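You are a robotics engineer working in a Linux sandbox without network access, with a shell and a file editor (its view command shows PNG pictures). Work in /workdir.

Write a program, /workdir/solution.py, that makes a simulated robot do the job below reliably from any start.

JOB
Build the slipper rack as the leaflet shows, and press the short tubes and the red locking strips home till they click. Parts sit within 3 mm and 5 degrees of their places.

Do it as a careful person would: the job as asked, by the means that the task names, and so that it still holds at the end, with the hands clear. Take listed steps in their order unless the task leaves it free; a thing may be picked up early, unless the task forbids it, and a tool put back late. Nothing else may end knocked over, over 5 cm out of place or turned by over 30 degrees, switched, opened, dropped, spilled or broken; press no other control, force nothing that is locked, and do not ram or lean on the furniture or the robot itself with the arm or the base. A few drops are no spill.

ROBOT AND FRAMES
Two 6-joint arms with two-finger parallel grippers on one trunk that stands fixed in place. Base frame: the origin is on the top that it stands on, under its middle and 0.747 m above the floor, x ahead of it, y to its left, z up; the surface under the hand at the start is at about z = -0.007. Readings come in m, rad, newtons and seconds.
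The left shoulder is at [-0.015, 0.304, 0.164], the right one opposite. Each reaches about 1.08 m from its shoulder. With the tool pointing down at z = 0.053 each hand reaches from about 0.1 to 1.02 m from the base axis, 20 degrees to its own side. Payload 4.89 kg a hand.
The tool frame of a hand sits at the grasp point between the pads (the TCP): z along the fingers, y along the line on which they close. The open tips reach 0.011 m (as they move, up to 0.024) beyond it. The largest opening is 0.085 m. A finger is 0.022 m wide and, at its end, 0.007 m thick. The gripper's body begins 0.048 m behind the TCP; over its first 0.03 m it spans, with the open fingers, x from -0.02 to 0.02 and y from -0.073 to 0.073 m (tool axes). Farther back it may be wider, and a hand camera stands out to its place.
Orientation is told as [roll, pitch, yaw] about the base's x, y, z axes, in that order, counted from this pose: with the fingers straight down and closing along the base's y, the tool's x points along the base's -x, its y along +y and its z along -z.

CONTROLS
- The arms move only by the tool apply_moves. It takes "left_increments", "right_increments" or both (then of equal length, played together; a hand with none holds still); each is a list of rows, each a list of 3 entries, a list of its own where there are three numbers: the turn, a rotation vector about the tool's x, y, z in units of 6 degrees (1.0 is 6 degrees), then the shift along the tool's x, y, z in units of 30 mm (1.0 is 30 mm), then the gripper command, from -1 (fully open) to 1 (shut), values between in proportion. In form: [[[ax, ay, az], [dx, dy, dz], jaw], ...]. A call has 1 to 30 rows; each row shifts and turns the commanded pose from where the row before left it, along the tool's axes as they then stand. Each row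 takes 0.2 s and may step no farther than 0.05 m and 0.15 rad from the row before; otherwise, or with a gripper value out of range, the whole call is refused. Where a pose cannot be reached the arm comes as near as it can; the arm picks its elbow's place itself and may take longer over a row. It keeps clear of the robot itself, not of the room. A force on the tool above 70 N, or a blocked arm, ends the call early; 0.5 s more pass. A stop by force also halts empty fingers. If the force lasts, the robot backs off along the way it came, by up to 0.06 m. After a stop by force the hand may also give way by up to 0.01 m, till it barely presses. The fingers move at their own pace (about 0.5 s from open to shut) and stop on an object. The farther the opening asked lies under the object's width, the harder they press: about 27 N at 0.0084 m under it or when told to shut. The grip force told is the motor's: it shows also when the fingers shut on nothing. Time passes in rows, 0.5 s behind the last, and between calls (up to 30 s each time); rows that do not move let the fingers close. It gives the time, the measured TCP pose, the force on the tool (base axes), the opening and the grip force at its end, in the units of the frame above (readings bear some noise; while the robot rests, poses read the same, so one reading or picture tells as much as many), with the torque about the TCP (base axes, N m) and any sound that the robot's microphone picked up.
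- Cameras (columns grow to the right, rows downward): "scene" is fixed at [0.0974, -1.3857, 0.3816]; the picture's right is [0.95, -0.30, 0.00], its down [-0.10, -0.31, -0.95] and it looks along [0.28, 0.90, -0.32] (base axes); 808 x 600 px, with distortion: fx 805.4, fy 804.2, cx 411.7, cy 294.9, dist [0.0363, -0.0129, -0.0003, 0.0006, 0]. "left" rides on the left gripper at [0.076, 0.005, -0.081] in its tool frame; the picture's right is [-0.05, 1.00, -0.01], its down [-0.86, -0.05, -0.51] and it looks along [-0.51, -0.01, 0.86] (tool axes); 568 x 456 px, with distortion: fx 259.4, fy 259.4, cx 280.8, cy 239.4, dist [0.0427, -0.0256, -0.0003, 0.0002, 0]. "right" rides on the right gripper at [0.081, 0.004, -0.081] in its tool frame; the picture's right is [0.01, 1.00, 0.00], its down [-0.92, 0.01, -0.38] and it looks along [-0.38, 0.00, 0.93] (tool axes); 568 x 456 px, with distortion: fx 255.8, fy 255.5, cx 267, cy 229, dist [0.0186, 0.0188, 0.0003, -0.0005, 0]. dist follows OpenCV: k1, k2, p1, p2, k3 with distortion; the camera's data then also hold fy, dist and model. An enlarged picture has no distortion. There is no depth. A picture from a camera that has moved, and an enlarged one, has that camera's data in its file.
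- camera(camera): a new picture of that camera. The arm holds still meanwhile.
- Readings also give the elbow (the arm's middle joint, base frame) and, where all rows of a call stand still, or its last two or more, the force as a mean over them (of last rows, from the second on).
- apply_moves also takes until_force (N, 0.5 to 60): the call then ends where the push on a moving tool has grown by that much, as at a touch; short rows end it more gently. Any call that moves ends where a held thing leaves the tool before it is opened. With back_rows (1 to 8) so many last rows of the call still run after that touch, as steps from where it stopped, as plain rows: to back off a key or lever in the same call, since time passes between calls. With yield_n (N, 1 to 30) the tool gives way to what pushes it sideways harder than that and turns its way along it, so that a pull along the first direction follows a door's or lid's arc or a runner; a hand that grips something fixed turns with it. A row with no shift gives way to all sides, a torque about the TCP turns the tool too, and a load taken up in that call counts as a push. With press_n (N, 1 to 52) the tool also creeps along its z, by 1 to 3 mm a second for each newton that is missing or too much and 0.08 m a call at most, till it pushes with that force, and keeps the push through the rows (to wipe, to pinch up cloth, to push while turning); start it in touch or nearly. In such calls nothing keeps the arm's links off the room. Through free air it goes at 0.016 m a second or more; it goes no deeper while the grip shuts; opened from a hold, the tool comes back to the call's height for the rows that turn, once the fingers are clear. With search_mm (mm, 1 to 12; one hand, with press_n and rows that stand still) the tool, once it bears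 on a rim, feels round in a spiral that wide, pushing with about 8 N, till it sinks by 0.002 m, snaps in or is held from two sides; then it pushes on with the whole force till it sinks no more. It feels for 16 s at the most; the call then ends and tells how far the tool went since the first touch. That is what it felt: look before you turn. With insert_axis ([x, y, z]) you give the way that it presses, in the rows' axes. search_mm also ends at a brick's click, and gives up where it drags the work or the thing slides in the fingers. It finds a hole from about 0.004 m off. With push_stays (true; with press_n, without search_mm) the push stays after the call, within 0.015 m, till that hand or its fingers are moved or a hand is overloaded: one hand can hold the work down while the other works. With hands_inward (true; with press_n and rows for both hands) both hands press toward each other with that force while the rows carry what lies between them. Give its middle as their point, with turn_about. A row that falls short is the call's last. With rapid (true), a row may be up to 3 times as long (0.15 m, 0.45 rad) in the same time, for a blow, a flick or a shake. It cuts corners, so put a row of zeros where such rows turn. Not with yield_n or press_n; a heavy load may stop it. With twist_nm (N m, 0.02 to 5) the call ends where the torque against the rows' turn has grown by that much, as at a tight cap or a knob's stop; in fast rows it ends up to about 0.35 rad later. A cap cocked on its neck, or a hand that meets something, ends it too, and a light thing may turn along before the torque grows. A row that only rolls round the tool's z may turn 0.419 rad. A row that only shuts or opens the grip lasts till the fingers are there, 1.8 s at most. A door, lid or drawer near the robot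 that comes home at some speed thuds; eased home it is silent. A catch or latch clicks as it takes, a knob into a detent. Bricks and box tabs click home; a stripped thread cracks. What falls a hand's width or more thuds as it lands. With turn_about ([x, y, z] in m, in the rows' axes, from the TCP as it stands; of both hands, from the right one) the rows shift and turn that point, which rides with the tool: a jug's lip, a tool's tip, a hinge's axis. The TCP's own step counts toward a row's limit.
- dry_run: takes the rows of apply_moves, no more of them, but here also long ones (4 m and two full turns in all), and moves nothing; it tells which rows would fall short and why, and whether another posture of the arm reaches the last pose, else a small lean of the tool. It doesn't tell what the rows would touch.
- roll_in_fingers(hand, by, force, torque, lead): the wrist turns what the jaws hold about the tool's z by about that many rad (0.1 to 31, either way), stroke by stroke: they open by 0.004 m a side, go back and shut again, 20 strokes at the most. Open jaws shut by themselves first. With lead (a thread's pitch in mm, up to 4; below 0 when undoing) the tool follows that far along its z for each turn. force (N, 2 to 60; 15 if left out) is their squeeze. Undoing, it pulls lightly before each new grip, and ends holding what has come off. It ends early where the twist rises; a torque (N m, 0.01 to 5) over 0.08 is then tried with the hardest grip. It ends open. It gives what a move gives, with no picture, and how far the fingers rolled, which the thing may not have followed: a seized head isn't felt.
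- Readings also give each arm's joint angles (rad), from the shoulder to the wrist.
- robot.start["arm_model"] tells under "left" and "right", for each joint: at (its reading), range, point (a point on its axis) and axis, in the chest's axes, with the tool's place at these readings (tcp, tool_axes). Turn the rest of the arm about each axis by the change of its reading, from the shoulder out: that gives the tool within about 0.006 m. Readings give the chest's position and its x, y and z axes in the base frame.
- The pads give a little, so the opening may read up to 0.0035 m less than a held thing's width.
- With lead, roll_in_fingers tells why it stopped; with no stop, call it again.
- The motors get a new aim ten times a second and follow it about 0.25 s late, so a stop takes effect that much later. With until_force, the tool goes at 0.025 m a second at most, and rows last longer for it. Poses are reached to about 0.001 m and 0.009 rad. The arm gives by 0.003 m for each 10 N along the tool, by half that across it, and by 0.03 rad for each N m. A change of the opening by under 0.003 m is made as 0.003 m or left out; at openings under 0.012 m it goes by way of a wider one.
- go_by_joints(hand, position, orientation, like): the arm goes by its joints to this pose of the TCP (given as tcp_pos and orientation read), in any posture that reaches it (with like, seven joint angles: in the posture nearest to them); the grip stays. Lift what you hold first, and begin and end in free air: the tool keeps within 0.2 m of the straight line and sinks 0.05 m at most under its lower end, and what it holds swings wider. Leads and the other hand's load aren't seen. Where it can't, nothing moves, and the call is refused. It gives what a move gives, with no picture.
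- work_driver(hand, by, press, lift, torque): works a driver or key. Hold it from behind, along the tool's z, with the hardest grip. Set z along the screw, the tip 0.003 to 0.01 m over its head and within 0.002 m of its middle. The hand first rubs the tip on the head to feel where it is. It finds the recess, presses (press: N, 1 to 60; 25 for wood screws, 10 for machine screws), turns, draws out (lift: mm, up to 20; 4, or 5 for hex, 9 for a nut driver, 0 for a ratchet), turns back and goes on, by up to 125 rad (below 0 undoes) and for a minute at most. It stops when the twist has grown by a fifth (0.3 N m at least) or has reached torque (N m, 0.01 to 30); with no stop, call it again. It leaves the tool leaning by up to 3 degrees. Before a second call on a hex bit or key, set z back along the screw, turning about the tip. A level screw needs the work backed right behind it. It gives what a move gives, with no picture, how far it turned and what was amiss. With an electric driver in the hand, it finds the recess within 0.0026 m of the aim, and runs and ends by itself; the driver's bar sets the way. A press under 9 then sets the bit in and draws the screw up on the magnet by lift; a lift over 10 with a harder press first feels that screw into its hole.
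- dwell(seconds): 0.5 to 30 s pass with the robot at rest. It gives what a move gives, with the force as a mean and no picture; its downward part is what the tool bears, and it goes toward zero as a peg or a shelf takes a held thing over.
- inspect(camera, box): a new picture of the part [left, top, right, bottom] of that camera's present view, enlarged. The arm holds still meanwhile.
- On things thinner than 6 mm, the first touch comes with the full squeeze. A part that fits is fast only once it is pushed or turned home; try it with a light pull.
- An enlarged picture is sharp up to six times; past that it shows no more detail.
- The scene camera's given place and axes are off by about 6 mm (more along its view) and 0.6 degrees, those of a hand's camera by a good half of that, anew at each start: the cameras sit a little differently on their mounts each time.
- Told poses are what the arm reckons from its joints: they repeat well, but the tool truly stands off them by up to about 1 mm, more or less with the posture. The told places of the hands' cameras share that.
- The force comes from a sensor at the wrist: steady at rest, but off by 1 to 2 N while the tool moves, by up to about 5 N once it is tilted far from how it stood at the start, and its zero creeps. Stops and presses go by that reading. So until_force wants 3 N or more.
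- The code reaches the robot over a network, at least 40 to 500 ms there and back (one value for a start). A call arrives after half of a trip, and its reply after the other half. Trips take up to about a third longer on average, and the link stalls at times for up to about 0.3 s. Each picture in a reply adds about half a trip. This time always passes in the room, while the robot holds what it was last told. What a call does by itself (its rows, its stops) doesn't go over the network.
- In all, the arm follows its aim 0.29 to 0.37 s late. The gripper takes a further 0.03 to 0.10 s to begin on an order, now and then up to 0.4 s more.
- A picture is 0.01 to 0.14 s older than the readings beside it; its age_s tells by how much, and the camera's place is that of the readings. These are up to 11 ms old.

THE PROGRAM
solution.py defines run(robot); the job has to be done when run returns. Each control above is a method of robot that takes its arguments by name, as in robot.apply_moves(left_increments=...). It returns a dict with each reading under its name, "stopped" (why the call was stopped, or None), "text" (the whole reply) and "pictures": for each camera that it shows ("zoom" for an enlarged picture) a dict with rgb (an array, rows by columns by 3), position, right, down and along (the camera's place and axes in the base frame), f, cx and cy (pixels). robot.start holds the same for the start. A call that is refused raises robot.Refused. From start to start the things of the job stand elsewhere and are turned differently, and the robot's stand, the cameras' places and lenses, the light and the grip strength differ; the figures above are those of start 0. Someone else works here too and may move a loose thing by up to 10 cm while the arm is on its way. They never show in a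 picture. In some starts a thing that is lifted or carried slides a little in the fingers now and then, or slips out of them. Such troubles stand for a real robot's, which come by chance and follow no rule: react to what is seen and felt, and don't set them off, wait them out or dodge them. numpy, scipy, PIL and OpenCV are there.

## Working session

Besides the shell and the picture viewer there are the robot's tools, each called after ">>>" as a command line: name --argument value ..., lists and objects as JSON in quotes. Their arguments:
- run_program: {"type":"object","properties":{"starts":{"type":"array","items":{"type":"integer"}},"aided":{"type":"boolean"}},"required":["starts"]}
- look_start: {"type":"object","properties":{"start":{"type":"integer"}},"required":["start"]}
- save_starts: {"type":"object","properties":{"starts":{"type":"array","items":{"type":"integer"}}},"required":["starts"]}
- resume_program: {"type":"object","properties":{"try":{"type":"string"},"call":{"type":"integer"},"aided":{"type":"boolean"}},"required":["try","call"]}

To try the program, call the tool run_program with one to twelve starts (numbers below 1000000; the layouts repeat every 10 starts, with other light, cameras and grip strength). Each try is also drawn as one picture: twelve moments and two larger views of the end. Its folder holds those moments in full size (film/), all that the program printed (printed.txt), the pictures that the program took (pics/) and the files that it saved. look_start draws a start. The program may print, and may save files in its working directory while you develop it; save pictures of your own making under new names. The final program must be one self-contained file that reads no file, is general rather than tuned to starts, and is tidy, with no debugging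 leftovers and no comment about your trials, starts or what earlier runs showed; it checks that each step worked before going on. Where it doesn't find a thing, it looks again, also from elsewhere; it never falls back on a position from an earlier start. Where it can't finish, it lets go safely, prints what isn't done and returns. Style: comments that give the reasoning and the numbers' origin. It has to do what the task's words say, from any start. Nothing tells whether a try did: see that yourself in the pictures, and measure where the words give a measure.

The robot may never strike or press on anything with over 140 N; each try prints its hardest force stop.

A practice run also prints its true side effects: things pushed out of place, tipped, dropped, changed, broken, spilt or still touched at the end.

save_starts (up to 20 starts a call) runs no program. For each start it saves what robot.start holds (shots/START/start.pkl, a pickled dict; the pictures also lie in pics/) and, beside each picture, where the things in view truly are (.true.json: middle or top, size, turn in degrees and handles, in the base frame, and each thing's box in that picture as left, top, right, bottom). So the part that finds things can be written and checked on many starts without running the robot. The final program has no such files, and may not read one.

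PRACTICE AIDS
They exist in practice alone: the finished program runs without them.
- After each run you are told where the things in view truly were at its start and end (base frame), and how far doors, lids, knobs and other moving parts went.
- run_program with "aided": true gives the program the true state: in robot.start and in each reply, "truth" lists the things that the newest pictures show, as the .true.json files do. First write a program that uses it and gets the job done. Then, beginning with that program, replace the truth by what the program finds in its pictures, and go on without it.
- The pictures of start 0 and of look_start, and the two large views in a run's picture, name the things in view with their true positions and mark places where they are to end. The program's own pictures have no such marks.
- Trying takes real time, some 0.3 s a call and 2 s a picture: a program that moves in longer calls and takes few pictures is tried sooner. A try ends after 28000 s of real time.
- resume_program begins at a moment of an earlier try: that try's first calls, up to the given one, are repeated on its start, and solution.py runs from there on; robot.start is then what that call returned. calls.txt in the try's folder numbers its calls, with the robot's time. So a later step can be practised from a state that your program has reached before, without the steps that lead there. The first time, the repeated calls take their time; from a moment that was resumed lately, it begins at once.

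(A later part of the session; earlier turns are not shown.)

>>> run_program --starts '[10,1,2,3,4,5,6,7,8,9]' --aided true

```text
start 10: the program ran to its end; ended at 38 s after 26 calls; force stops 0; side effects: none; picture: runs/009_start10/film.png
truly, at the start (base frame, m): slipper rack base middle [0.36, -0.397, 0.015], turned -81.0 degrees; side bar middle [0.371, -0.662, 0.015], turned -87.0 degrees; side bar middle [0.362, -0.718, 0.015], turned -85.0 degrees; long tube middle [0.325, -0.005, 0.012], turned -169.0 degrees; long tube middle [0.333, -0.048, 0.012], turned -169.0 degrees; long tube middle [0.342, -0.094, 0.012], turned -169.0 degrees; long tube middle [0.351, -0.138, 0.012], turned -169.0 degrees; long tube middle [0.359, -0.183, 0.012], turned -169.0 degrees; short tube middle [0.266, -0.617, 0.074], turned -124.0 degrees; short tube middle [0.315, -0.613, 0.074], turned 39.0 degrees; short tube middle [0.365, -0.609, 0.074], turned 168.0 degrees; short tube middle [0.414, -0.605, 0.074], turned -121.0 degrees; locking strip middle [0.441, -0.759, 0.0], turned -80.0 degrees; locking strip middle [0.448, -0.845, 0.0], turned -89.0 degrees; tube rest middle [0.342, -0.093, 0.003], turned -79.0 degrees; brown mailer left lid wing middle [0.27, -0.969, -0.005], turned to 0.0 degrees (shut 90.0, open 0.0)
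truly, at the end (base frame, m): slipper rack base middle [0.36, -0.397, 0.015], turned -81.0 degrees; side bar middle [0.371, -0.662, 0.015], turned -87.0 degrees; side bar middle [0.362, -0.718, 0.015], turned -85.0 degrees; long tube middle [0.325, -0.005, 0.012], turned -169.0 degrees; long tube middle [0.333, -0.048, 0.012], turned -169.0 degrees; long tube middle [0.342, -0.094, 0.012], turned -169.0 degrees; long tube middle [0.351, -0.138, 0.012], turned -169.0 degrees; long tube middle [0.359, -0.183, 0.012], turned -169.0 degrees; short tube middle [0.266, -0.617, 0.074], turned -124.0 degrees; short tube middle [0.315, -0.613, 0.074], turned 39.0 degrees; short tube middle [0.365, -0.609, 0.074], turned 168.0 degrees; short tube middle [0.414, -0.605, 0.074], turned -121.0 degrees; locking strip middle [0.441, -0.759, 0.0], turned -80.0 degrees; locking strip middle [0.448, -0.845, 0.0], turned -89.0 degrees; tube holder middle [0.34, -0.611, 0.007], turned -85.0 degrees; kitchen roll middle [0.596, 0.199, 0.108], turned -18.0 degrees
truly, parts that move: brown mailer left lid wing turns from 90 (shut) to 0 (open) degrees: 0 at the start, 0 to 0 on the way, 0 at the end; brown mailer left back ear turns from 90 (shut) to 0 (open) degrees: 0 at the start, 0 to 0 on the way, 0 at the end

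start 1: the program ran to its end; ended at 36 s after 26 calls; force stops 0; side effects: none; picture: runs/009_start1/film.png
truly, at the start (base frame, m): slipper rack base middle [0.367, -0.314, 0.012], turned -96.0 degrees; side bar middle [0.242, -0.589, 0.012], turned -89.0 degrees; side bar middle [0.356, -0.631, 0.012], turned -74.0 degrees; long tube middle [0.323, 0.059, 0.01], turned -168.0 degrees; long tube middle [0.331, 0.018, 0.01], turned -168.0 degrees; long tube middle [0.34, -0.023, 0.01], turned -168.0 degrees; long tube middle [0.349, -0.064, 0.01], turned -168.0 degrees; long tube middle [0.358, -0.105, 0.01], turned -168.0 degrees; short tube middle [0.306, -0.511, 0.067], turned 148.0 degrees; short tube middle [0.352, -0.509, 0.067], turned 58.0 degrees; locking strip middle [0.38, -0.689, -0.002], turned -83.0 degrees; locking strip middle [0.316, -0.784, -0.002], turned -69.0 degrees; brown mailer left wall top middle [0.217, -0.926, -0.007], turned to 0.0 degrees (shut 90.0, open 0.0); brown mailer left inner wall middle [0.224, -0.892, -0.007], turned to 0.0 degrees (shut 90.0, open 0.0); brown mailer left outer wall middle [0.21, -0.96, -0.007], turned to 0.0 degrees (shut 90.0, open 0.0); brown mailer left front ear middle [0.114, -0.946, -0.007], turned to -0.0 degrees (shut 90.0, open 0.0)
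truly, at the end (base frame, m): slipper rack base middle [0.367, -0.314, 0.012], turned -96.0 degrees; side bar middle [0.242, -0.589, 0.012], turned -89.0 degrees; side bar middle [0.356, -0.631, 0.012], turned -74.0 degrees; long tube middle [0.323, 0.059, 0.01], turned -168.0 degrees; long tube middle [0.331, 0.018, 0.01], turned -168.0 degrees; long tube middle [0.34, -0.023, 0.01], turned -168.0 degrees; long tube middle [0.349, -0.064, 0.01], turned -168.0 degrees; long tube middle [0.358, -0.105, 0.01], turned -168.0 degrees; short tube middle [0.214, -0.515, 0.067], turned -25.0 degrees; short tube middle [0.26, -0.513, 0.067], turned -106.0 degrees; short tube middle [0.306, -0.511, 0.067], turned 148.0 degrees; short tube middle [0.352, -0.509, 0.067], turned 58.0 degrees; locking strip middle [0.38, -0.689, -0.002], turned -83.0 degrees; locking strip middle [0.316, -0.784, -0.002], turned -69.0 degrees; leaflet middle [0.607, -0.293, 0.125], turned -91.0 degrees; tube holder middle [0.283, -0.512, 0.005], turned -87.0 degrees
truly, parts that move: brown mailer left wall top turns from 90 (shut) to 0 (open) degrees: 0 at the start, 0 to 0 on the way, 0 at the end; brown mailer left inner wall turns from 90 (shut) to 0 (open) degrees: 0 at the start, 0 to 0 on the way, 0 at the end; brown mailer left outer wall turns from 90 (shut) to 0 (open) degrees: 0 at the start, 0 to 0 on the way, 0 at the end; brown mailer left front ear turns from 90 (shut) to 0 (open) degrees: -0 at the start, -0 to -0 on the way, -0 at the end; brown mailer left back ear turns from 90 (shut) to 0 (open) degrees: 0 at the start, 0 to 0 on the way, 0 at the end

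start 2: the program ran to its end; ended at 38 s after 26 calls; force stops 0; side effects: none; picture: runs/009_start2/film.png
truly, at the start (base frame, m): slipper rack base middle [0.267, -0.418, 0.013], turned -91.0 degrees; side bar middle [0.163, -0.712, 0.013], turned -88.0 degrees; side bar middle [0.208, -0.758, 0.013], turned -88.0 degrees; long tube middle [0.449, -0.08, 0.011], turned 158.0 degrees; long tube middle [0.433, -0.119, 0.011], turned 158.0 degrees; long tube middle [0.417, -0.158, 0.011], turned 158.0 degrees; long tube middle [0.401, -0.197, 0.011], turned 158.0 degrees; long tube middle [0.385, -0.235, 0.011], turned 158.0 degrees; short tube middle [0.179, -0.633, 0.068], turned -136.0 degrees; short tube middle [0.225, -0.634, 0.068], turned 174.0 degrees; short tube middle [0.271, -0.636, 0.068], turned -141.0 degrees; short tube middle [0.317, -0.637, 0.068], turned 144.0 degrees; locking strip middle [0.13, -0.831, -0.001], turned -112.0 degrees; locking strip middle [0.226, -0.921, -0.001], turned -112.0 degrees; washing-up liquid middle [0.394, -0.872, 0.106], turned -123.0 degrees; kitchen roll middle [0.573, -0.957, 0.108], turned -170.0 degrees
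truly, at the end (base frame, m): slipper rack base middle [0.267, -0.418, 0.013], turned -91.0 degrees; side bar middle [0.163, -0.712, 0.013], turned -88.0 degrees; side bar middle [0.208, -0.758, 0.013], turned -88.0 degrees; long tube middle [0.449, -0.08, 0.011], turned 158.0 degrees; long tube middle [0.433, -0.119, 0.011], turned 158.0 degrees; long tube middle [0.417, -0.158, 0.011], turned 158.0 degrees; long tube middle [0.401, -0.197, 0.011], turned 158.0 degrees; long tube middle [0.385, -0.235, 0.011], turned 158.0 degrees; short tube middle [0.179, -0.633, 0.068], turned -136.0 degrees; short tube middle [0.225, -0.634, 0.068], turned 174.0 degrees; short tube middle [0.271, -0.636, 0.068], turned -141.0 degrees; short tube middle [0.317, -0.637, 0.068], turned 144.0 degrees; locking strip middle [0.13, -0.831, -0.001], turned -112.0 degrees; locking strip middle [0.226, -0.921, -0.001], turned -112.0 degrees; leaflet middle [0.51, -0.549, 0.126], turned -93.0 degrees; tube holder middle [0.248, -0.635, 0.006], turned -92.0 degrees

start 3: the program ran to its end; ended at 40 s after 26 calls; force stops 0; side effects: none; picture: runs/009_start3/film.png
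truly, at the start (base frame, m): slipper rack base middle [0.306, -0.391, 0.009], turned -88.0 degrees; side bar middle [0.226, -0.663, 0.009], turned -87.0 degrees; side bar middle [0.185, -0.715, 0.009], turned -92.0 degrees; long tube middle [0.339, -0.037, 0.007], turned 170.0 degrees; long tube middle [0.332, -0.076, 0.007], turned 170.0 degrees; long tube middle [0.325, -0.117, 0.007], turned 170.0 degrees; long tube middle [0.318, -0.155, 0.007], turned 170.0 degrees; long tube middle [0.311, -0.195, 0.007], turned 170.0 degrees; short tube middle [0.18, -0.585, 0.062], turned 115.0 degrees; short tube middle [0.224, -0.586, 0.062], turned -63.0 degrees; short tube middle [0.269, -0.586, 0.062], turned -133.0 degrees; short tube middle [0.313, -0.587, 0.062], turned -160.0 degrees; locking strip middle [0.196, -0.764, -0.004], turned -95.0 degrees; locking strip middle [0.139, -0.813, -0.004], turned -108.0 degrees; kitchen roll middle [0.415, -0.916, 0.105], turned -129.0 degrees; washing-up liquid middle [0.602, -0.895, 0.103], turned 87.0 degrees
truly, at the end (base frame, m): slipper rack base middle [0.306, -0.391, 0.009], turned -88.0 degrees; side bar middle [0.226, -0.663, 0.009], turned -87.0 degrees; side bar middle [0.185, -0.715, 0.009], turned -92.0 degrees; long tube middle [0.339, -0.037, 0.007], turned 170.0 degrees; long tube middle [0.332, -0.076, 0.007], turned 170.0 degrees; long tube middle [0.325, -0.117, 0.007], turned 170.0 degrees; long tube middle [0.318, -0.155, 0.007], turned 170.0 degrees; long tube middle [0.311, -0.195, 0.007], turned 170.0 degrees; short tube middle [0.18, -0.585, 0.062], turned 115.0 degrees; short tube middle [0.224, -0.586, 0.062], turned -63.0 degrees; short tube middle [0.269, -0.586, 0.062], turned -133.0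 degrees; short tube middle [0.313, -0.587, 0.062], turned -160.0 degrees; locking strip middle [0.196, -0.764, -0.004], turned -95.0 degrees; locking strip middle [0.139, -0.813, -0.004], turned -108.0 degrees; leaflet middle [0.548, -0.533, 0.123], turned -86.0 degrees; tube holder middle [0.246, -0.586, 0.003], turned -90.0 degrees

start 4: the program ran to its end; ended at 41 s after 26 calls; force stops 0; side effects: none; picture: runs/009_start4/film.png
truly, at the start (base frame, m): slipper rack base middle [0.293, -0.43, 0.01], turned -85.0 degrees; side bar middle [0.245, -0.705, 0.011], turned -88.0 degrees; side bar middle [0.247, -0.75, 0.011], turned -90.0 degrees; long tube middle [0.386, -0.051, 0.008], turned 178.0 degrees; long tube middle [0.385, -0.091, 0.008], turned 178.0 degrees; long tube middle [0.384, -0.134, 0.008], turned 178.0 degrees; long tube middle [0.383, -0.173, 0.008], turned 178.0 degrees; long tube middle [0.382, -0.213, 0.008], turned 178.0 degrees; short tube middle [0.219, -0.648, 0.064], turned 130.0 degrees; short tube middle [0.264, -0.646, 0.064], turned 6.0 degrees; short tube middle [0.308, -0.644, 0.064], turned -36.0 degrees; short tube middle [0.353, -0.642, 0.064], turned -161.0 degrees; locking strip middle [0.287, -0.812, -0.003], turned -92.0 degrees; locking strip middle [0.286, -0.946, -0.003], turned -114.0 degrees; tube rest middle [0.384, -0.133, 0.0], turned -92.0 degrees; shine brush middle [0.33, 0.039, 0.014], turned 21.0 degrees
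truly, at the end (base frame, m): slipper rack base middle [0.293, -0.43, 0.01], turned -85.0 degrees; side bar middle [0.245, -0.705, 0.011], turned -88.0 degrees; side bar middle [0.247, -0.75, 0.011], turned -90.0 degrees; long tube middle [0.386, -0.051, 0.008], turned 178.0 degrees; long tube middle [0.385, -0.091, 0.008], turned 178.0 degrees; long tube middle [0.384, -0.134, 0.008], turned 178.0 degrees; long tube middle [0.383, -0.173, 0.008], turned 178.0 degrees; long tube middle [0.382, -0.213, 0.008], turned 178.0 degrees; short tube middle [0.219, -0.648, 0.064], turned 130.0 degrees; short tube middle [0.264, -0.646, 0.064], turned 6.0 degrees; short tube middle [0.308, -0.644, 0.064], turned -36.0 degrees; short tube middle [0.353, -0.642, 0.064], turned -161.0 degrees; locking strip middle [0.287, -0.812, -0.003], turned -92.0 degrees; locking strip middle [0.286, -0.946, -0.003], turned -114.0 degrees; leaflet middle [0.539, -0.533, 0.124], turned -91.0 degrees; tube holder middle [0.286, -0.645, 0.004], turned -87.0 degrees

start 5: the program ran to its end; ended at 40 s after 26 calls; force stops 0; side effects: none; picture: runs/009_start5/film.png
truly, at the start (base frame, m): slipper rack base middle [0.281, -0.409, 0.01], turned -94.0 degrees; side bar middle [0.269, -0.696, 0.011], turned -95.0 degrees; side bar middle [0.259, -0.752, 0.011], turned -92.0 degrees; long tube middle [0.423, -0.061, 0.008], turned -169.0 degrees; long tube middle [0.43, -0.1, 0.008], turned -169.0 degrees; long tube middle [0.438, -0.139, 0.008], turned -169.0 degrees; long tube middle [0.446, -0.177, 0.008], turned -169.0 degrees; long tube middle [0.453, -0.216, 0.008], turned -169.0 degrees; short tube middle [0.21, -0.631, 0.062], turned 15.0 degrees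; short tube middle [0.254, -0.632, 0.062], turned 161.0 degrees; short tube middle [0.297, -0.633, 0.062], turned 117.0 degrees; short tube middle [0.34, -0.633, 0.062], turned -53.0 degrees; locking strip middle [0.295, -0.811, -0.003], turned -97.0 degrees; locking strip middle [0.199, -0.864, -0.003], turned -100.0 degrees; washing-up liquid middle [0.519, -0.903, 0.104], turned 42.0 degrees; tube rest middle [0.438, -0.139, 0.0], turned -79.0 degrees
truly, at the end (base frame, m): slipper rack base middle [0.281, -0.409, 0.01], turned -94.0 degrees; side bar middle [0.269, -0.696, 0.011], turned -95.0 degrees; side bar middle [0.259, -0.752, 0.011], turned -92.0 degrees; long tube middle [0.423, -0.061, 0.008], turned -169.0 degrees; long tube middle [0.43, -0.1, 0.008], turned -169.0 degrees; long tube middle [0.438, -0.139, 0.008], turned -169.0 degrees; long tube middle [0.446, -0.177, 0.008], turned -169.0 degrees; long tube middle [0.453, -0.216, 0.008], turned -169.0 degrees; short tube middle [0.21, -0.631, 0.062], turned 15.0 degrees; short tube middle [0.254, -0.632, 0.062], turned 161.0 degrees; short tube middle [0.297, -0.633, 0.062], turned 117.0 degrees; short tube middle [0.34, -0.633, 0.062], turned -53.0 degrees; locking strip middle [0.295, -0.811, -0.003], turned -97.0 degrees; locking strip middle [0.199, -0.864, -0.003], turned -100.0 degrees; leaflet middle [0.521, -0.556, 0.124], turned -89.0 degrees; tube holder middle [0.275, -0.632, 0.004], turned -91.0 degrees
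truly, parts that move: brown mailer left lid wing turns from 90 (shut) to 0 (open) degrees: 0 at the start, 0 to 0 on the way, 0 at the end

start 6: the program ran to its end; ended at 41 s after 26 calls; force stops 0; side effects: none; picture: runs/009_start6/film.png
truly, at the start (base frame, m): slipper rack base middle [0.307, -0.337, 0.015], turned -96.0 degrees; side bar middle [0.324, -0.601, 0.015], turned -91.0 degrees; side bar middle [0.283, -0.653, 0.015], turned -89.0 degrees; long tube middle [0.382, 0.03, 0.012], turned 169.0 degrees; long tube middle [0.374, -0.01, 0.012], turned 169.0 degrees; long tube middle [0.366, -0.052, 0.012], turned 169.0 degrees; long tube middle [0.359, -0.09, 0.012], turned 169.0 degrees; long tube middle [0.351, -0.13, 0.012], turned 169.0 degrees; short tube middle [0.213, -0.535, 0.068], turned -134.0 degrees; short tube middle [0.257, -0.539, 0.068], turned 93.0 degrees; short tube middle [0.302, -0.543, 0.068], turned -131.0 degrees; short tube middle [0.346, -0.547, 0.068], turned -134.0 degrees; locking strip middle [0.273, -0.71, 0.001], turned -84.0 degrees; locking strip middle [0.23, -0.798, 0.001], turned -78.0 degrees; kitchen roll middle [0.351, -0.953, 0.11], turned 29.0 degrees; tube rest middle [0.366, -0.051, 0.004], turned -101.0 degrees
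truly, at the end (base frame, m): slipper rack base middle [0.307, -0.337, 0.015], turned -96.0 degrees; side bar middle [0.324, -0.601, 0.015], turned -91.0 degrees; side bar middle [0.283, -0.653, 0.015], turned -89.0 degrees; long tube middle [0.382, 0.03, 0.012], turned 169.0 degrees; long tube middle [0.374, -0.01, 0.012], turned 169.0 degrees; long tube middle [0.366, -0.052, 0.012], turned 169.0 degrees; long tube middle [0.359, -0.09, 0.012], turned 169.0 degrees; long tube middle [0.351, -0.13, 0.012], turned 169.0 degrees; short tube middle [0.213, -0.535, 0.068], turned -134.0 degrees; short tube middle [0.257, -0.539, 0.068], turned 93.0 degrees; short tube middle [0.302, -0.543, 0.068], turned -131.0 degrees; short tube middle [0.346, -0.547, 0.068], turned -134.0 degrees; locking strip middle [0.273, -0.71, 0.001], turned -84.0 degrees; locking strip middle [0.23, -0.798, 0.001], turned -78.0 degrees; tube holder middle [0.279, -0.541, 0.008], turned -95.0 degrees; leaflet middle [0.576, -0.425, 0.128], turned -97.0 degrees
truly, parts that move: brown mailer left lid wing turns from 90 (shut) to 0 (open) degrees: 0 at the start, 0 to 0 on the way, 0 at the end

start 7: the program ran to its end; ended at 36 s after 26 calls; force stops 0; side effects: none; picture: runs/009_start7/film.png
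truly, at the start (base frame, m): slipper rack base middle [0.318, -0.366, 0.014], turned -76.0 degrees; side bar middle [0.363, -0.641, 0.014], turned -90.0 degrees; side bar middle [0.389, -0.689, 0.014], turned -88.0 degrees; long tube middle [0.245, 0.02, 0.012], turned -179.0 degrees; long tube middle [0.245, -0.019, 0.012], turned -179.0 degrees; long tube middle [0.246, -0.059, 0.012], turned -179.0 degrees; long tube middle [0.247, -0.097, 0.012], turned -179.0 degrees; long tube middle [0.248, -0.136, 0.012], turned -179.0 degrees; short tube middle [0.281, -0.587, 0.065], turned -9.0 degrees; short tube middle [0.324, -0.585, 0.065], turned 167.0 degrees; short tube middle [0.366, -0.583, 0.065], turned -26.0 degrees; short tube middle [0.409, -0.582, 0.065], turned 24.0 degrees; locking strip middle [0.314, -0.747, 0.001], turned -91.0 degrees; locking strip middle [0.35, -0.866, 0.001], turned -125.0 degrees; shine brush middle [0.318, 0.099, 0.018], turned 9.0 degrees; tube holder middle [0.345, -0.584, 0.007], turned -88.0 degrees
truly, at the end (base frame, m): slipper rack base middle [0.318, -0.366, 0.014], turned -76.0 degrees; side bar middle [0.363, -0.641, 0.014], turned -90.0 degrees; side bar middle [0.389, -0.689, 0.014], turned -88.0 degrees; long tube middle [0.245, 0.02, 0.012], turned -179.0 degrees; long tube middle [0.245, -0.019, 0.012], turned -179.0 degrees; long tube middle [0.246, -0.059, 0.012], turned -179.0 degrees; long tube middle [0.247, -0.097, 0.012], turned -179.0 degrees; long tube middle [0.248, -0.136, 0.012], turned -179.0 degrees; short tube middle [0.281, -0.587, 0.065], turned -9.0 degrees; short tube middle [0.324, -0.585, 0.065], turned 167.0 degrees; short tube middle [0.366, -0.583, 0.065], turned -26.0 degrees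; short tube middle [0.409, -0.582, 0.065], turned 24.0 degrees; locking strip middle [0.314, -0.747, 0.001], turned -91.0 degrees; locking strip middle [0.35, -0.866, 0.001], turned -125.0 degrees; tube holder middle [0.345, -0.584, 0.007], turned -88.0 degrees; leaflet middle [0.594, -0.366, 0.128], turned -89.0 degrees

start 8: the program ran to its end; ended at 48 s after 26 calls; force stops 0; side effects: none; picture: runs/009_start8/film.png
truly, at the start (base frame, m): slipper rack base middle [0.257, -0.381, 0.016], turned -95.0 degrees; side bar middle [0.199, -0.659, 0.016], turned -92.0 degrees; side bar middle [0.217, -0.714, 0.016], turned -95.0 degrees; long tube middle [0.382, -0.001, 0.014], turned 177.0 degrees; long tube middle [0.38, -0.043, 0.014], turned 177.0 degrees; long tube middle [0.378, -0.087, 0.014], turned 177.0 degrees; long tube middle [0.376, -0.131, 0.014], turned 177.0 degrees; long tube middle [0.374, -0.174, 0.014], turned 177.0 degrees; short tube middle [0.135, -0.588, 0.073], turned 70.0 degrees; short tube middle [0.182, -0.59, 0.073], turned -53.0 degrees; short tube middle [0.23, -0.593, 0.073], turned 42.0 degrees; short tube middle [0.278, -0.596, 0.073], turned -115.0 degrees; locking strip middle [0.12, -0.757, 0.001], turned -95.0 degrees; locking strip middle [0.192, -0.851, 0.001], turned -68.0 degrees; kitchen roll middle [0.354, -0.968, 0.11], turned -165.0 degrees; tube rest middle [0.378, -0.088, 0.005], turned -93.0 degrees
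truly, at the end (base frame, m): slipper rack base middle [0.257, -0.381, 0.016], turned -95.0 degrees; side bar middle [0.199, -0.659, 0.016], turned -92.0 degrees; side bar middle [0.217, -0.714, 0.016], turned -95.0 degrees; long tube middle [0.382, -0.001, 0.014], turned 177.0 degrees; long tube middle [0.38, -0.043, 0.014], turned 177.0 degrees; long tube middle [0.378, -0.087, 0.014], turned 177.0 degrees; long tube middle [0.376, -0.131, 0.014], turned 177.0 degrees; long tube middle [0.374, -0.174, 0.014], turned 177.0 degrees; short tube middle [0.135, -0.588, 0.073], turned 70.0 degrees; short tube middle [0.182, -0.59, 0.073], turned -53.0 degrees; short tube middle [0.23, -0.593, 0.073], turned 42.0 degrees; short tube middle [0.278, -0.596, 0.073], turned -115.0 degrees; locking strip middle [0.12, -0.757, 0.001], turned -95.0 degrees; locking strip middle [0.192, -0.851, 0.001], turned -68.0 degrees; tube holder middle [0.206, -0.592, 0.009], turned -93.0 degrees; leaflet middle [0.528, -0.541, 0.128], turned -95.0 degrees
truly, parts that move: brown mailer left lid wing turns from 90 (shut) to 0 (open) degrees: 0 at the start, 0 to 0 on the way, 0 at the end

start 9: the program ran to its end; ended at 37 s after 26 calls; force stops 0; side effects: none; picture: runs/009_start9/film.png
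truly, at the start (base frame, m): slipper rack base middle [0.378, -0.308, 0.01], turned -90.0 degrees; side bar middle [0.337, -0.555, 0.01], turned -92.0 degrees; side bar middle [0.366, -0.616, 0.01], turned -77.0 degrees; long tube middle [0.254, 0.06, 0.008], turned 174.0 degrees; long tube middle [0.249, 0.021, 0.008], turned 174.0 degrees; long tube middle [0.245, -0.019, 0.008], turned 174.0 degrees; long tube middle [0.24, -0.058, 0.008], turned 174.0 degrees; long tube middle [0.236, -0.097, 0.008], turned 174.0 degrees; short tube middle [0.287, -0.487, 0.062], turned 0.0 degrees; short tube middle [0.33, -0.495, 0.062], turned -107.0 degrees; short tube middle [0.372, -0.503, 0.062], turned 29.0 degrees; short tube middle [0.415, -0.511, 0.062], turned 54.0 degrees; locking strip middle [0.319, -0.708, -0.003], turned -106.0 degrees; locking strip middle [0.316, -0.787, -0.003], turned -125.0 degrees; washing-up liquid middle [0.139, -0.843, 0.104], turned 137.0 degrees; brown mailer left wall top middle [0.241, -0.961, -0.007], turned to 0.0 degrees (shut 90.0, open 0.0)
truly, at the end (base frame, m): slipper rack base middle [0.378, -0.308, 0.01], turned -90.0 degrees; side bar middle [0.337, -0.555, 0.01], turned -92.0 degrees; side bar middle [0.366, -0.616, 0.01], turned -77.0 degrees; long tube middle [0.254, 0.06, 0.008], turned 174.0 degrees; long tube middle [0.249, 0.021, 0.008], turned 174.0 degrees; long tube middle [0.245, -0.019, 0.008], turned 174.0 degrees; long tube middle [0.24, -0.058, 0.008], turned 174.0 degrees; long tube middle [0.236, -0.097, 0.008], turned 174.0 degrees; short tube middle [0.287, -0.487, 0.062], turned 0.0 degrees; short tube middle [0.33, -0.495, 0.062], turned -107.0 degrees; short tube middle [0.372, -0.503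, 0.062], turned 29.0 degrees; short tube middle [0.415, -0.511, 0.062], turned 54.0 degrees; locking strip middle [0.319, -0.708, -0.003], turned -106.0 degrees; locking strip middle [0.316, -0.787, -0.003], turned -125.0 degrees; tube holder middle [0.351, -0.499, 0.003], turned -101.0 degrees; leaflet middle [0.621, -0.258, 0.124], turned -88.0 degrees
truly, parts that move: brown mailer left wall top turns from 90 (shut) to 0 (open) degrees: 0 at the start, 0 to 0 on the way, 0 at the end; brown mailer left inner wall turns from 90 (shut) to 0 (open) degrees: 0 at the start, 0 to 0 on the way, 0 at the end
```

```bash
cd /workdir && ls && ls dev runs
```

```text
dev
pics
runs
shots
solution.py
start0
tmp
dev:
ba0.py
build.sh
geo0.py
lib0.py
mont.py
ortho0.py
p1.py
p2.py
p3.py
x_survey.py

runs:
002_start4
003_start4
004_start7
004_start8
005_start10
006_start10
007_start10
008_start4
009_start1
009_start10
009_start2
009_start3
009_start4
009_start5
009_start6
009_start7
009_start8
009_start9
```

```bash
cd /workdir && cat dev/p1.py
```

```text
"""Builds the slipper rack with the right arm and its hand camera.

Steps, in the leaflet's order: four short tubes ("posts") into the base, two side bars onto them
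with the notches inward, five long tubes into the notches, two red strips onto the bars' pins.

The rack stands so near the right arm that the arm's shoulder housing sweeps through it. So the
base is first slid outward, and every grasp and path is checked against a model of arm and parts.
Things are found by fitting their edges to pictures. Lengths are in metres, angles in radians, and
poses are 4 x 4 matrices in the base frame.
"""
import itertools

import cv2
import numpy as np
from scipy.spatial.transform import Rotation

# ---------------------------------------------------------------------------------------- frames

X, Y, Z = np.eye(3)


def shift(x=0.0, y=0.0, z=0.0):
    pose = np.eye(4)
    pose[:3, 3] = x, y, z
    return pose


def nudge(step):
    """Pose(s) from six numbers each: a shift and a rotation vector."""
    step = np.asarray(step, float)
    pose = np.zeros(step.shape[:-1] + (4, 4))
    pose[..., :3, :3] = Rotation.from_rotvec(step[..., 3:].reshape(-1, 3)).as_matrix().reshape(
        step.shape[:-1] + (3, 3))
    pose[..., :3, 3] = step[..., :3]
    pose[..., 3, 3] = 1
    return pose


def turn(axis, angle):
    return nudge([0, 0, 0, *(axis * angle)])


def flat(x, y, z, yaw):
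    return nudge([x, y, z, 0, 0, yaw])


def inv(pose):
    return np.linalg.inv(pose)


def apply(pose, points):
    """Points (m x 3) carried by one pose, or by each of a stack of poses."""
    return points @ np.swapaxes(pose[..., :3, :3], -1, -2) + pose[..., None, :3, 3]


def offset(start, end):
    """The six numbers that nudge one pose into another, in the first one's axes."""
    step = inv(start) @ end
    return np.r_[step[:3, 3], Rotation.from_matrix(step[:3, :3]).as_rotvec()]


def yaw_of(pose):
    return np.arctan2(pose[1, 0], pose[0, 0])


def length(vectors):
    return np.linalg.norm(vectors, axis=-1)


def unit(vectors):
    return vectors / (length(vectors)[..., None] + 1e-12)


def spread(half, step):
    """Values from -half to half, zero among them."""
    return np.arange(-round(half / step), round(half / step) + 1) * step


DOWN = turn(Y, np.pi)           # the tool's axes at orientation [0, 0, 0]
UPRIGHT = turn(Y, -np.pi / 2)   # stands a part's x axis up

# ----------------------------------------------------------------------------------------- parts
# Sizes of a kit of scale 1, measured in rectified close-ups; the scale of the kit at hand is found
# with the camera. A part's x axis runs along it. Tubes have their origin in the middle, all else
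# under the middle. The base's slats run along its y; a bar's notches open toward its -y.

SOCKET_X, SOCKET_Y, SOCKET_TOP, SOCKET_R, BORE_R = 0.095, 0.138, 0.040, 0.013, 0.0083
SLAT_PITCH, SLAT_HALF, RAIL_HALF, SLAT_TOP = 0.036, 0.009, 0.008, 0.032
POST_HALF, POST_R, POST_SEAT = 0.070, 0.008, 0.014
BAR_HALF, BAR_BODY, BAR_TOP, BAR_SEAT, PIN = 0.013, 0.084, 0.035, 0.134, 0.005
NOTCH_PITCH, NOTCH_HALF, NOTCH_WALL, NOTCH_DEPTH = 0.034, 0.0066, 0.005, 0.013
TUBE_HALF, TUBE_R, CHAMFER = 0.1422, 0.006, 0.001
STRIP_HALF, STRIP_TOP = 0.108, 0.012
REST_X, REST_Y, REST_TOP, REST_PITCH = 0.090, 0.100, 0.018, 0.042
HOLDER_X, HOLDER_Y, HOLDER_TOP, HOLDER_PITCH, HOLDER_FLOOR = 0.092, 0.019, 0.026, 0.046, 0.005
LEAFLET_HALF, LEAFLET_SLOPE, LEAFLET_LEAN = 0.210, 0.297, 0.47   # an A3 sheet, the same at any scale

WIDTH = {"post": 2 * POST_R, "tube": 2 * TUBE_R, "bar": 2 * BAR_HALF, "strip": 2 * BAR_HALF,
         "base": 2 * SLAT_HALF}
RODS = {"post": (POST_HALF, POST_R), "tube": (TUBE_HALF, TUBE_R)}
CORNERS = list(itertools.product((1, -1), (-1, 1)))

# Each kind's bulk as rounded boxes: (middle, half sizes, rounding added all round).
BULK = {
    "base": [((0, 0, SLAT_TOP / 2), (2 * SLAT_PITCH + SLAT_HALF, SOCKET_Y + RAIL_HALF, SLAT_TOP / 2), 0)]
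    + [((a * SOCKET_X, b * SOCKET_Y, SOCKET_TOP / 2), (0.007, 0.007, SOCKET_TOP / 2 - 0.006), 0.006)
       for a, b in CORNERS],
    "post": [((0, 0, 0), (POST_HALF - POST_R, 0, 0), POST_R)],
    "tube": [((0, 0, 0), (TUBE_HALF - TUBE_R, 0, 0), TUBE_R)],
    "bar": [((0, 0, BAR_TOP / 2), (STRIP_HALF - 0.006, BAR_HALF - 0.006, BAR_TOP / 2 - 0.006), 0.006)],
    "strip": [((0, 0, STRIP_TOP / 2), (STRIP_HALF, BAR_HALF, STRIP_TOP / 2), 0)],
    "rest": [((0, 0, 0.002), (REST_X, REST_Y, 0.002), 0)]
    + [((a * (REST_X - 0.01), 0, REST_TOP / 2), (0.01, REST_Y, REST_TOP / 2), 0) for a in (1, -1)],
    "holder": [((0, 0, HOLDER_TOP / 2), (HOLDER_X, HOLDER_Y, HOLDER_TOP / 2), 0)],
}
LEAFLET_FACE = turn(Y, LEAFLET_LEAN)   # from the middle of its foot: x into the sheet, z up along it


class Thing:
    """A thing on the bench, where it was last seen."""

    def __init__(self, kind, pose, scale):
        self.kind, self.pose, self.scale = kind, pose, scale
        self.slot = None   # its pose in the base's frame once it is built in

    def at(self, pose):
        return Thing(self.kind, pose, self.scale)

    def boxes(self):
        """(pose, half sizes, rounding) of each box of its bulk."""
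        if self.kind == "leaflet":
            return [(self.pose @ LEAFLET_FACE @ shift(0.01, 0, LEAFLET_SLOPE / 2),
                     np.array([0.01, LEAFLET_HALF, LEAFLET_SLOPE / 2]), 0.0)]
        k = self.scale
        return [(self.pose @ shift(*np.multiply(middle, k)), np.multiply(half, k), rounding * k)
                for middle, half, rounding in BULK[self.kind]]

    def balls(self):
        """Its bulk as balls (x, y, z, radius) 12 mm apart at most, so that no tube fits between."""
        balls = []
        for pose, half, rounding in self.boxes():
            grid = np.array(list(itertools.product(
                *[np.linspace(-h, h, int(np.ceil(h / 0.006)) + 1) for h in half])))
            grid = grid[(np.abs(grid) > half - 1e-9).sum(1) >= 2]   # the edges are enough
            balls.append(np.c_[apply(pose, grid), np.full(len(grid), rounding)])
        return np.vstack(balls)


def clearance(balls, things):
    """The least gap between balls (x, y, z, radius) and things; 0.05 if it is wider than that."""
    balls, least = balls.reshape(-1, 4), 0.05
    for thing in things:
        for pose, half, rounding in thing.boxes():
            out = np.abs((balls[:, :3] - pose[:3, 3]) @ pose[:3, :3]) - half
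            gaps = length(np.maximum(out, 0)) + np.minimum(out.max(1), 0) - rounding - balls[:, 3]
            least = min(least, gaps.min())
    return least


# ------------------------------------------------------------------------------------- the arm
# Link lengths from robot.start["arm_model"]; the radii of the housings as seen in the pictures.

UPPER_ARM, FOREARM, WRIST_LINK, HAND_LENGTH, SIDESTEP = 0.425, 0.392, 0.100, 0.242, 0.134
HOUSING_END, HOUSING_R = 0.158, 0.063
TIP, PALM = 0.024, 0.048   # nearly shut fingers end this far beyond the TCP; the palm lies behind it


def hand_balls(opening):
    """Fingers, linkage, body and camera as balls in the tool's frame."""
    pad = opening / 2
    side = [(x, pad + 0.004, z, 0.004) for x in (-0.007, 0.007) for z in (TIP - 0.004, 0.01, 0, -0.01)]
    side += [(0, pad + 0.014, -0.026, 0.016), (0, pad / 2 + 0.04, -0.05, 0.02), (0, 0.054, -0.075, 0.02)]
    return np.array(side + [(x, -y, z, r) for x, y, z, r in side]
                    + [(0, 0, -0.078, 0.03), (0, 0, -0.11, 0.042), (0, 0, -0.15, 0.042),
                       (0, 0, -0.19, 0.042), (0.085, 0, -0.092, 0.027)])


class Arm:
    """Kinematics of the right arm, elbow up and wrist down, for stacks of tool poses.

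    A pose is told by its "stance": heading of the arm, reach and height of the wrist from the
    shoulder, slope of the wrist link, and the last two joints. Moving evenly from one stance to
    another swings the shoulder housing through no more than the angle between them.
    """

    def __init__(self, start):
        self.shoulder = np.add(start["chest position"], start["arm_model"]["right"]["point"][0])

    @staticmethod
    def _axes(heading):
        ahead = np.outer(np.cos(heading), X) + np.outer(np.sin(heading), Y)
        return ahead, np.cross(Z, ahead)

    def stances(self, poses):
        tool_x, tool_y, tool_z, tcp = np.moveaxis(np.asarray(poses)[:, :3], 2, 0)
        wrist = tcp - HAND_LENGTH * tool_z - self.shoulder
        reach = np.sqrt(np.maximum(length(wrist[:, :2]) ** 2 - SIDESTEP ** 2, 0))
        heading = np.arctan2(wrist[:, 1], wrist[:, 0]) - np.arctan2(SIDESTEP, reach)
        ahead, aside = self._axes(heading)
        link = unit(np.cross(tool_z, aside))
        return np.c_[heading, reach, wrist[:, 2], np.arctan2(link[:, 2], (link * ahead).sum(1)),
                     np.arccos(np.clip((tool_z * aside).sum(1), -1, 1)),
                     np.arctan2((tool_y * link).sum(1), -(tool_x * link).sum(1))]

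    def _wrist(self, stances):
        ahead, aside = self._axes(stances[:, 0])
        link = np.cos(stances[:, 3:4]) * ahead + np.sin(stances[:, 3:4]) * Z
        return self.shoulder + SIDESTEP * aside + stances[:, 1:2] * ahead + stances[:, 2:3] * Z, link

    def poses(self, stances):
        aside = self._axes(stances[:, 0])[1]
        wrist, link = self._wrist(stances)
        tool_z = np.cos(stances[:, 4:5]) * aside + np.sin(stances[:, 4:5]) * np.cross(aside, link)
        tool_x = -np.cos(stances[:, 5:]) * link - np.sin(stances[:, 5:]) * np.cross(tool_z, link)
        poses = np.tile(np.eye(4), (len(stances), 1, 1))
        poses[:, :3] = np.stack([tool_x, np.cross(tool_z, tool_x), tool_z, wrist + HAND_LENGTH * tool_z], 2)
        return poses

    def room(self, poses, opening, things, load=None):
        """The least gap of arm, hand and load (balls in the tool's frame) to the things and to the
        arm itself over all poses; below zero if one of them is out of reach."""
        poses = np.asarray(poses)
        stances = self.stances(poses)
        heading, reach, height, slope, bend, roll = stances.T
        out, up = reach - WRIST_LINK * np.cos(slope), height - WRIST_LINK * np.sin(slope)
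        span = np.hypot(out, up)
        # Under 0.16 the forearm meets the shoulder; the last joint ends at 3.05 rad.
        if (reach.min() < 0.06 or span.min() < 0.162 or span.max() > 0.79 or np.abs(roll).max() > 2.98
                or np.abs(bend - np.pi / 2).max() > 1.25):
            return -1.0
        lean = np.arctan2(out, up) - np.arccos((UPPER_ARM ** 2 + span ** 2 - FOREARM ** 2) / (2 * UPPER_ARM * span))
        if lean.min() < -1.45:
            return -1.0
        ahead, aside = self._axes(heading)
        wrist, link = self._wrist(stances)
        root = self.shoulder + SIDESTEP * aside
        upper = UPPER_ARM * (np.sin(lean)[:, None] * ahead + np.cos(lean)[:, None] * Z)
        knee = wrist - WRIST_LINK * link
        trunk = [(self.shoulder + 0 * aside, self.shoulder + HOUSING_END * aside, HOUSING_R),
                 (root, root + upper, 0.055),
                 (self.shoulder + 0 * aside, self.shoulder * [1, 1, 0] + 0 * aside, 0.07)]
        limbs = trunk[:2] + [(wrist, knee, 0.048), (knee, knee - SIDESTEP * aside, 0.048),
                             (knee - SIDESTEP * aside, self.shoulder + upper, 0.045)]
        balls = [np.c_[a + (b - a) * t, np.full(len(poses), radius)]
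                 for a, b, radius in limbs for t in np.linspace(0, 1, 7)]
        hand = hand_balls(opening)
        spare = np.full(len(hand), 0.012)   # the controller's own margin, found with dry_run
        if load is not None:
            hand, spare = np.vstack([hand, load]), np.r_[spare, np.zeros(len(load))]
        middles = apply(poses, hand[:, :3])
        least = clearance(np.vstack(balls + [np.c_[middles.reshape(-1, 3), np.tile(hand[:, 3], len(poses))]]),
                          things)
        for a, b, radius in trunk:
            rel, axis = middles - a[:, None], (b - a)[:, None]
            along = np.clip((rel * axis).sum(2) / (axis * axis).sum(2), 0, 1)
            least = min(least, (length(rel - along[..., None] * axis) - radius - hand[:, 3] - spare).min())
        return least
```

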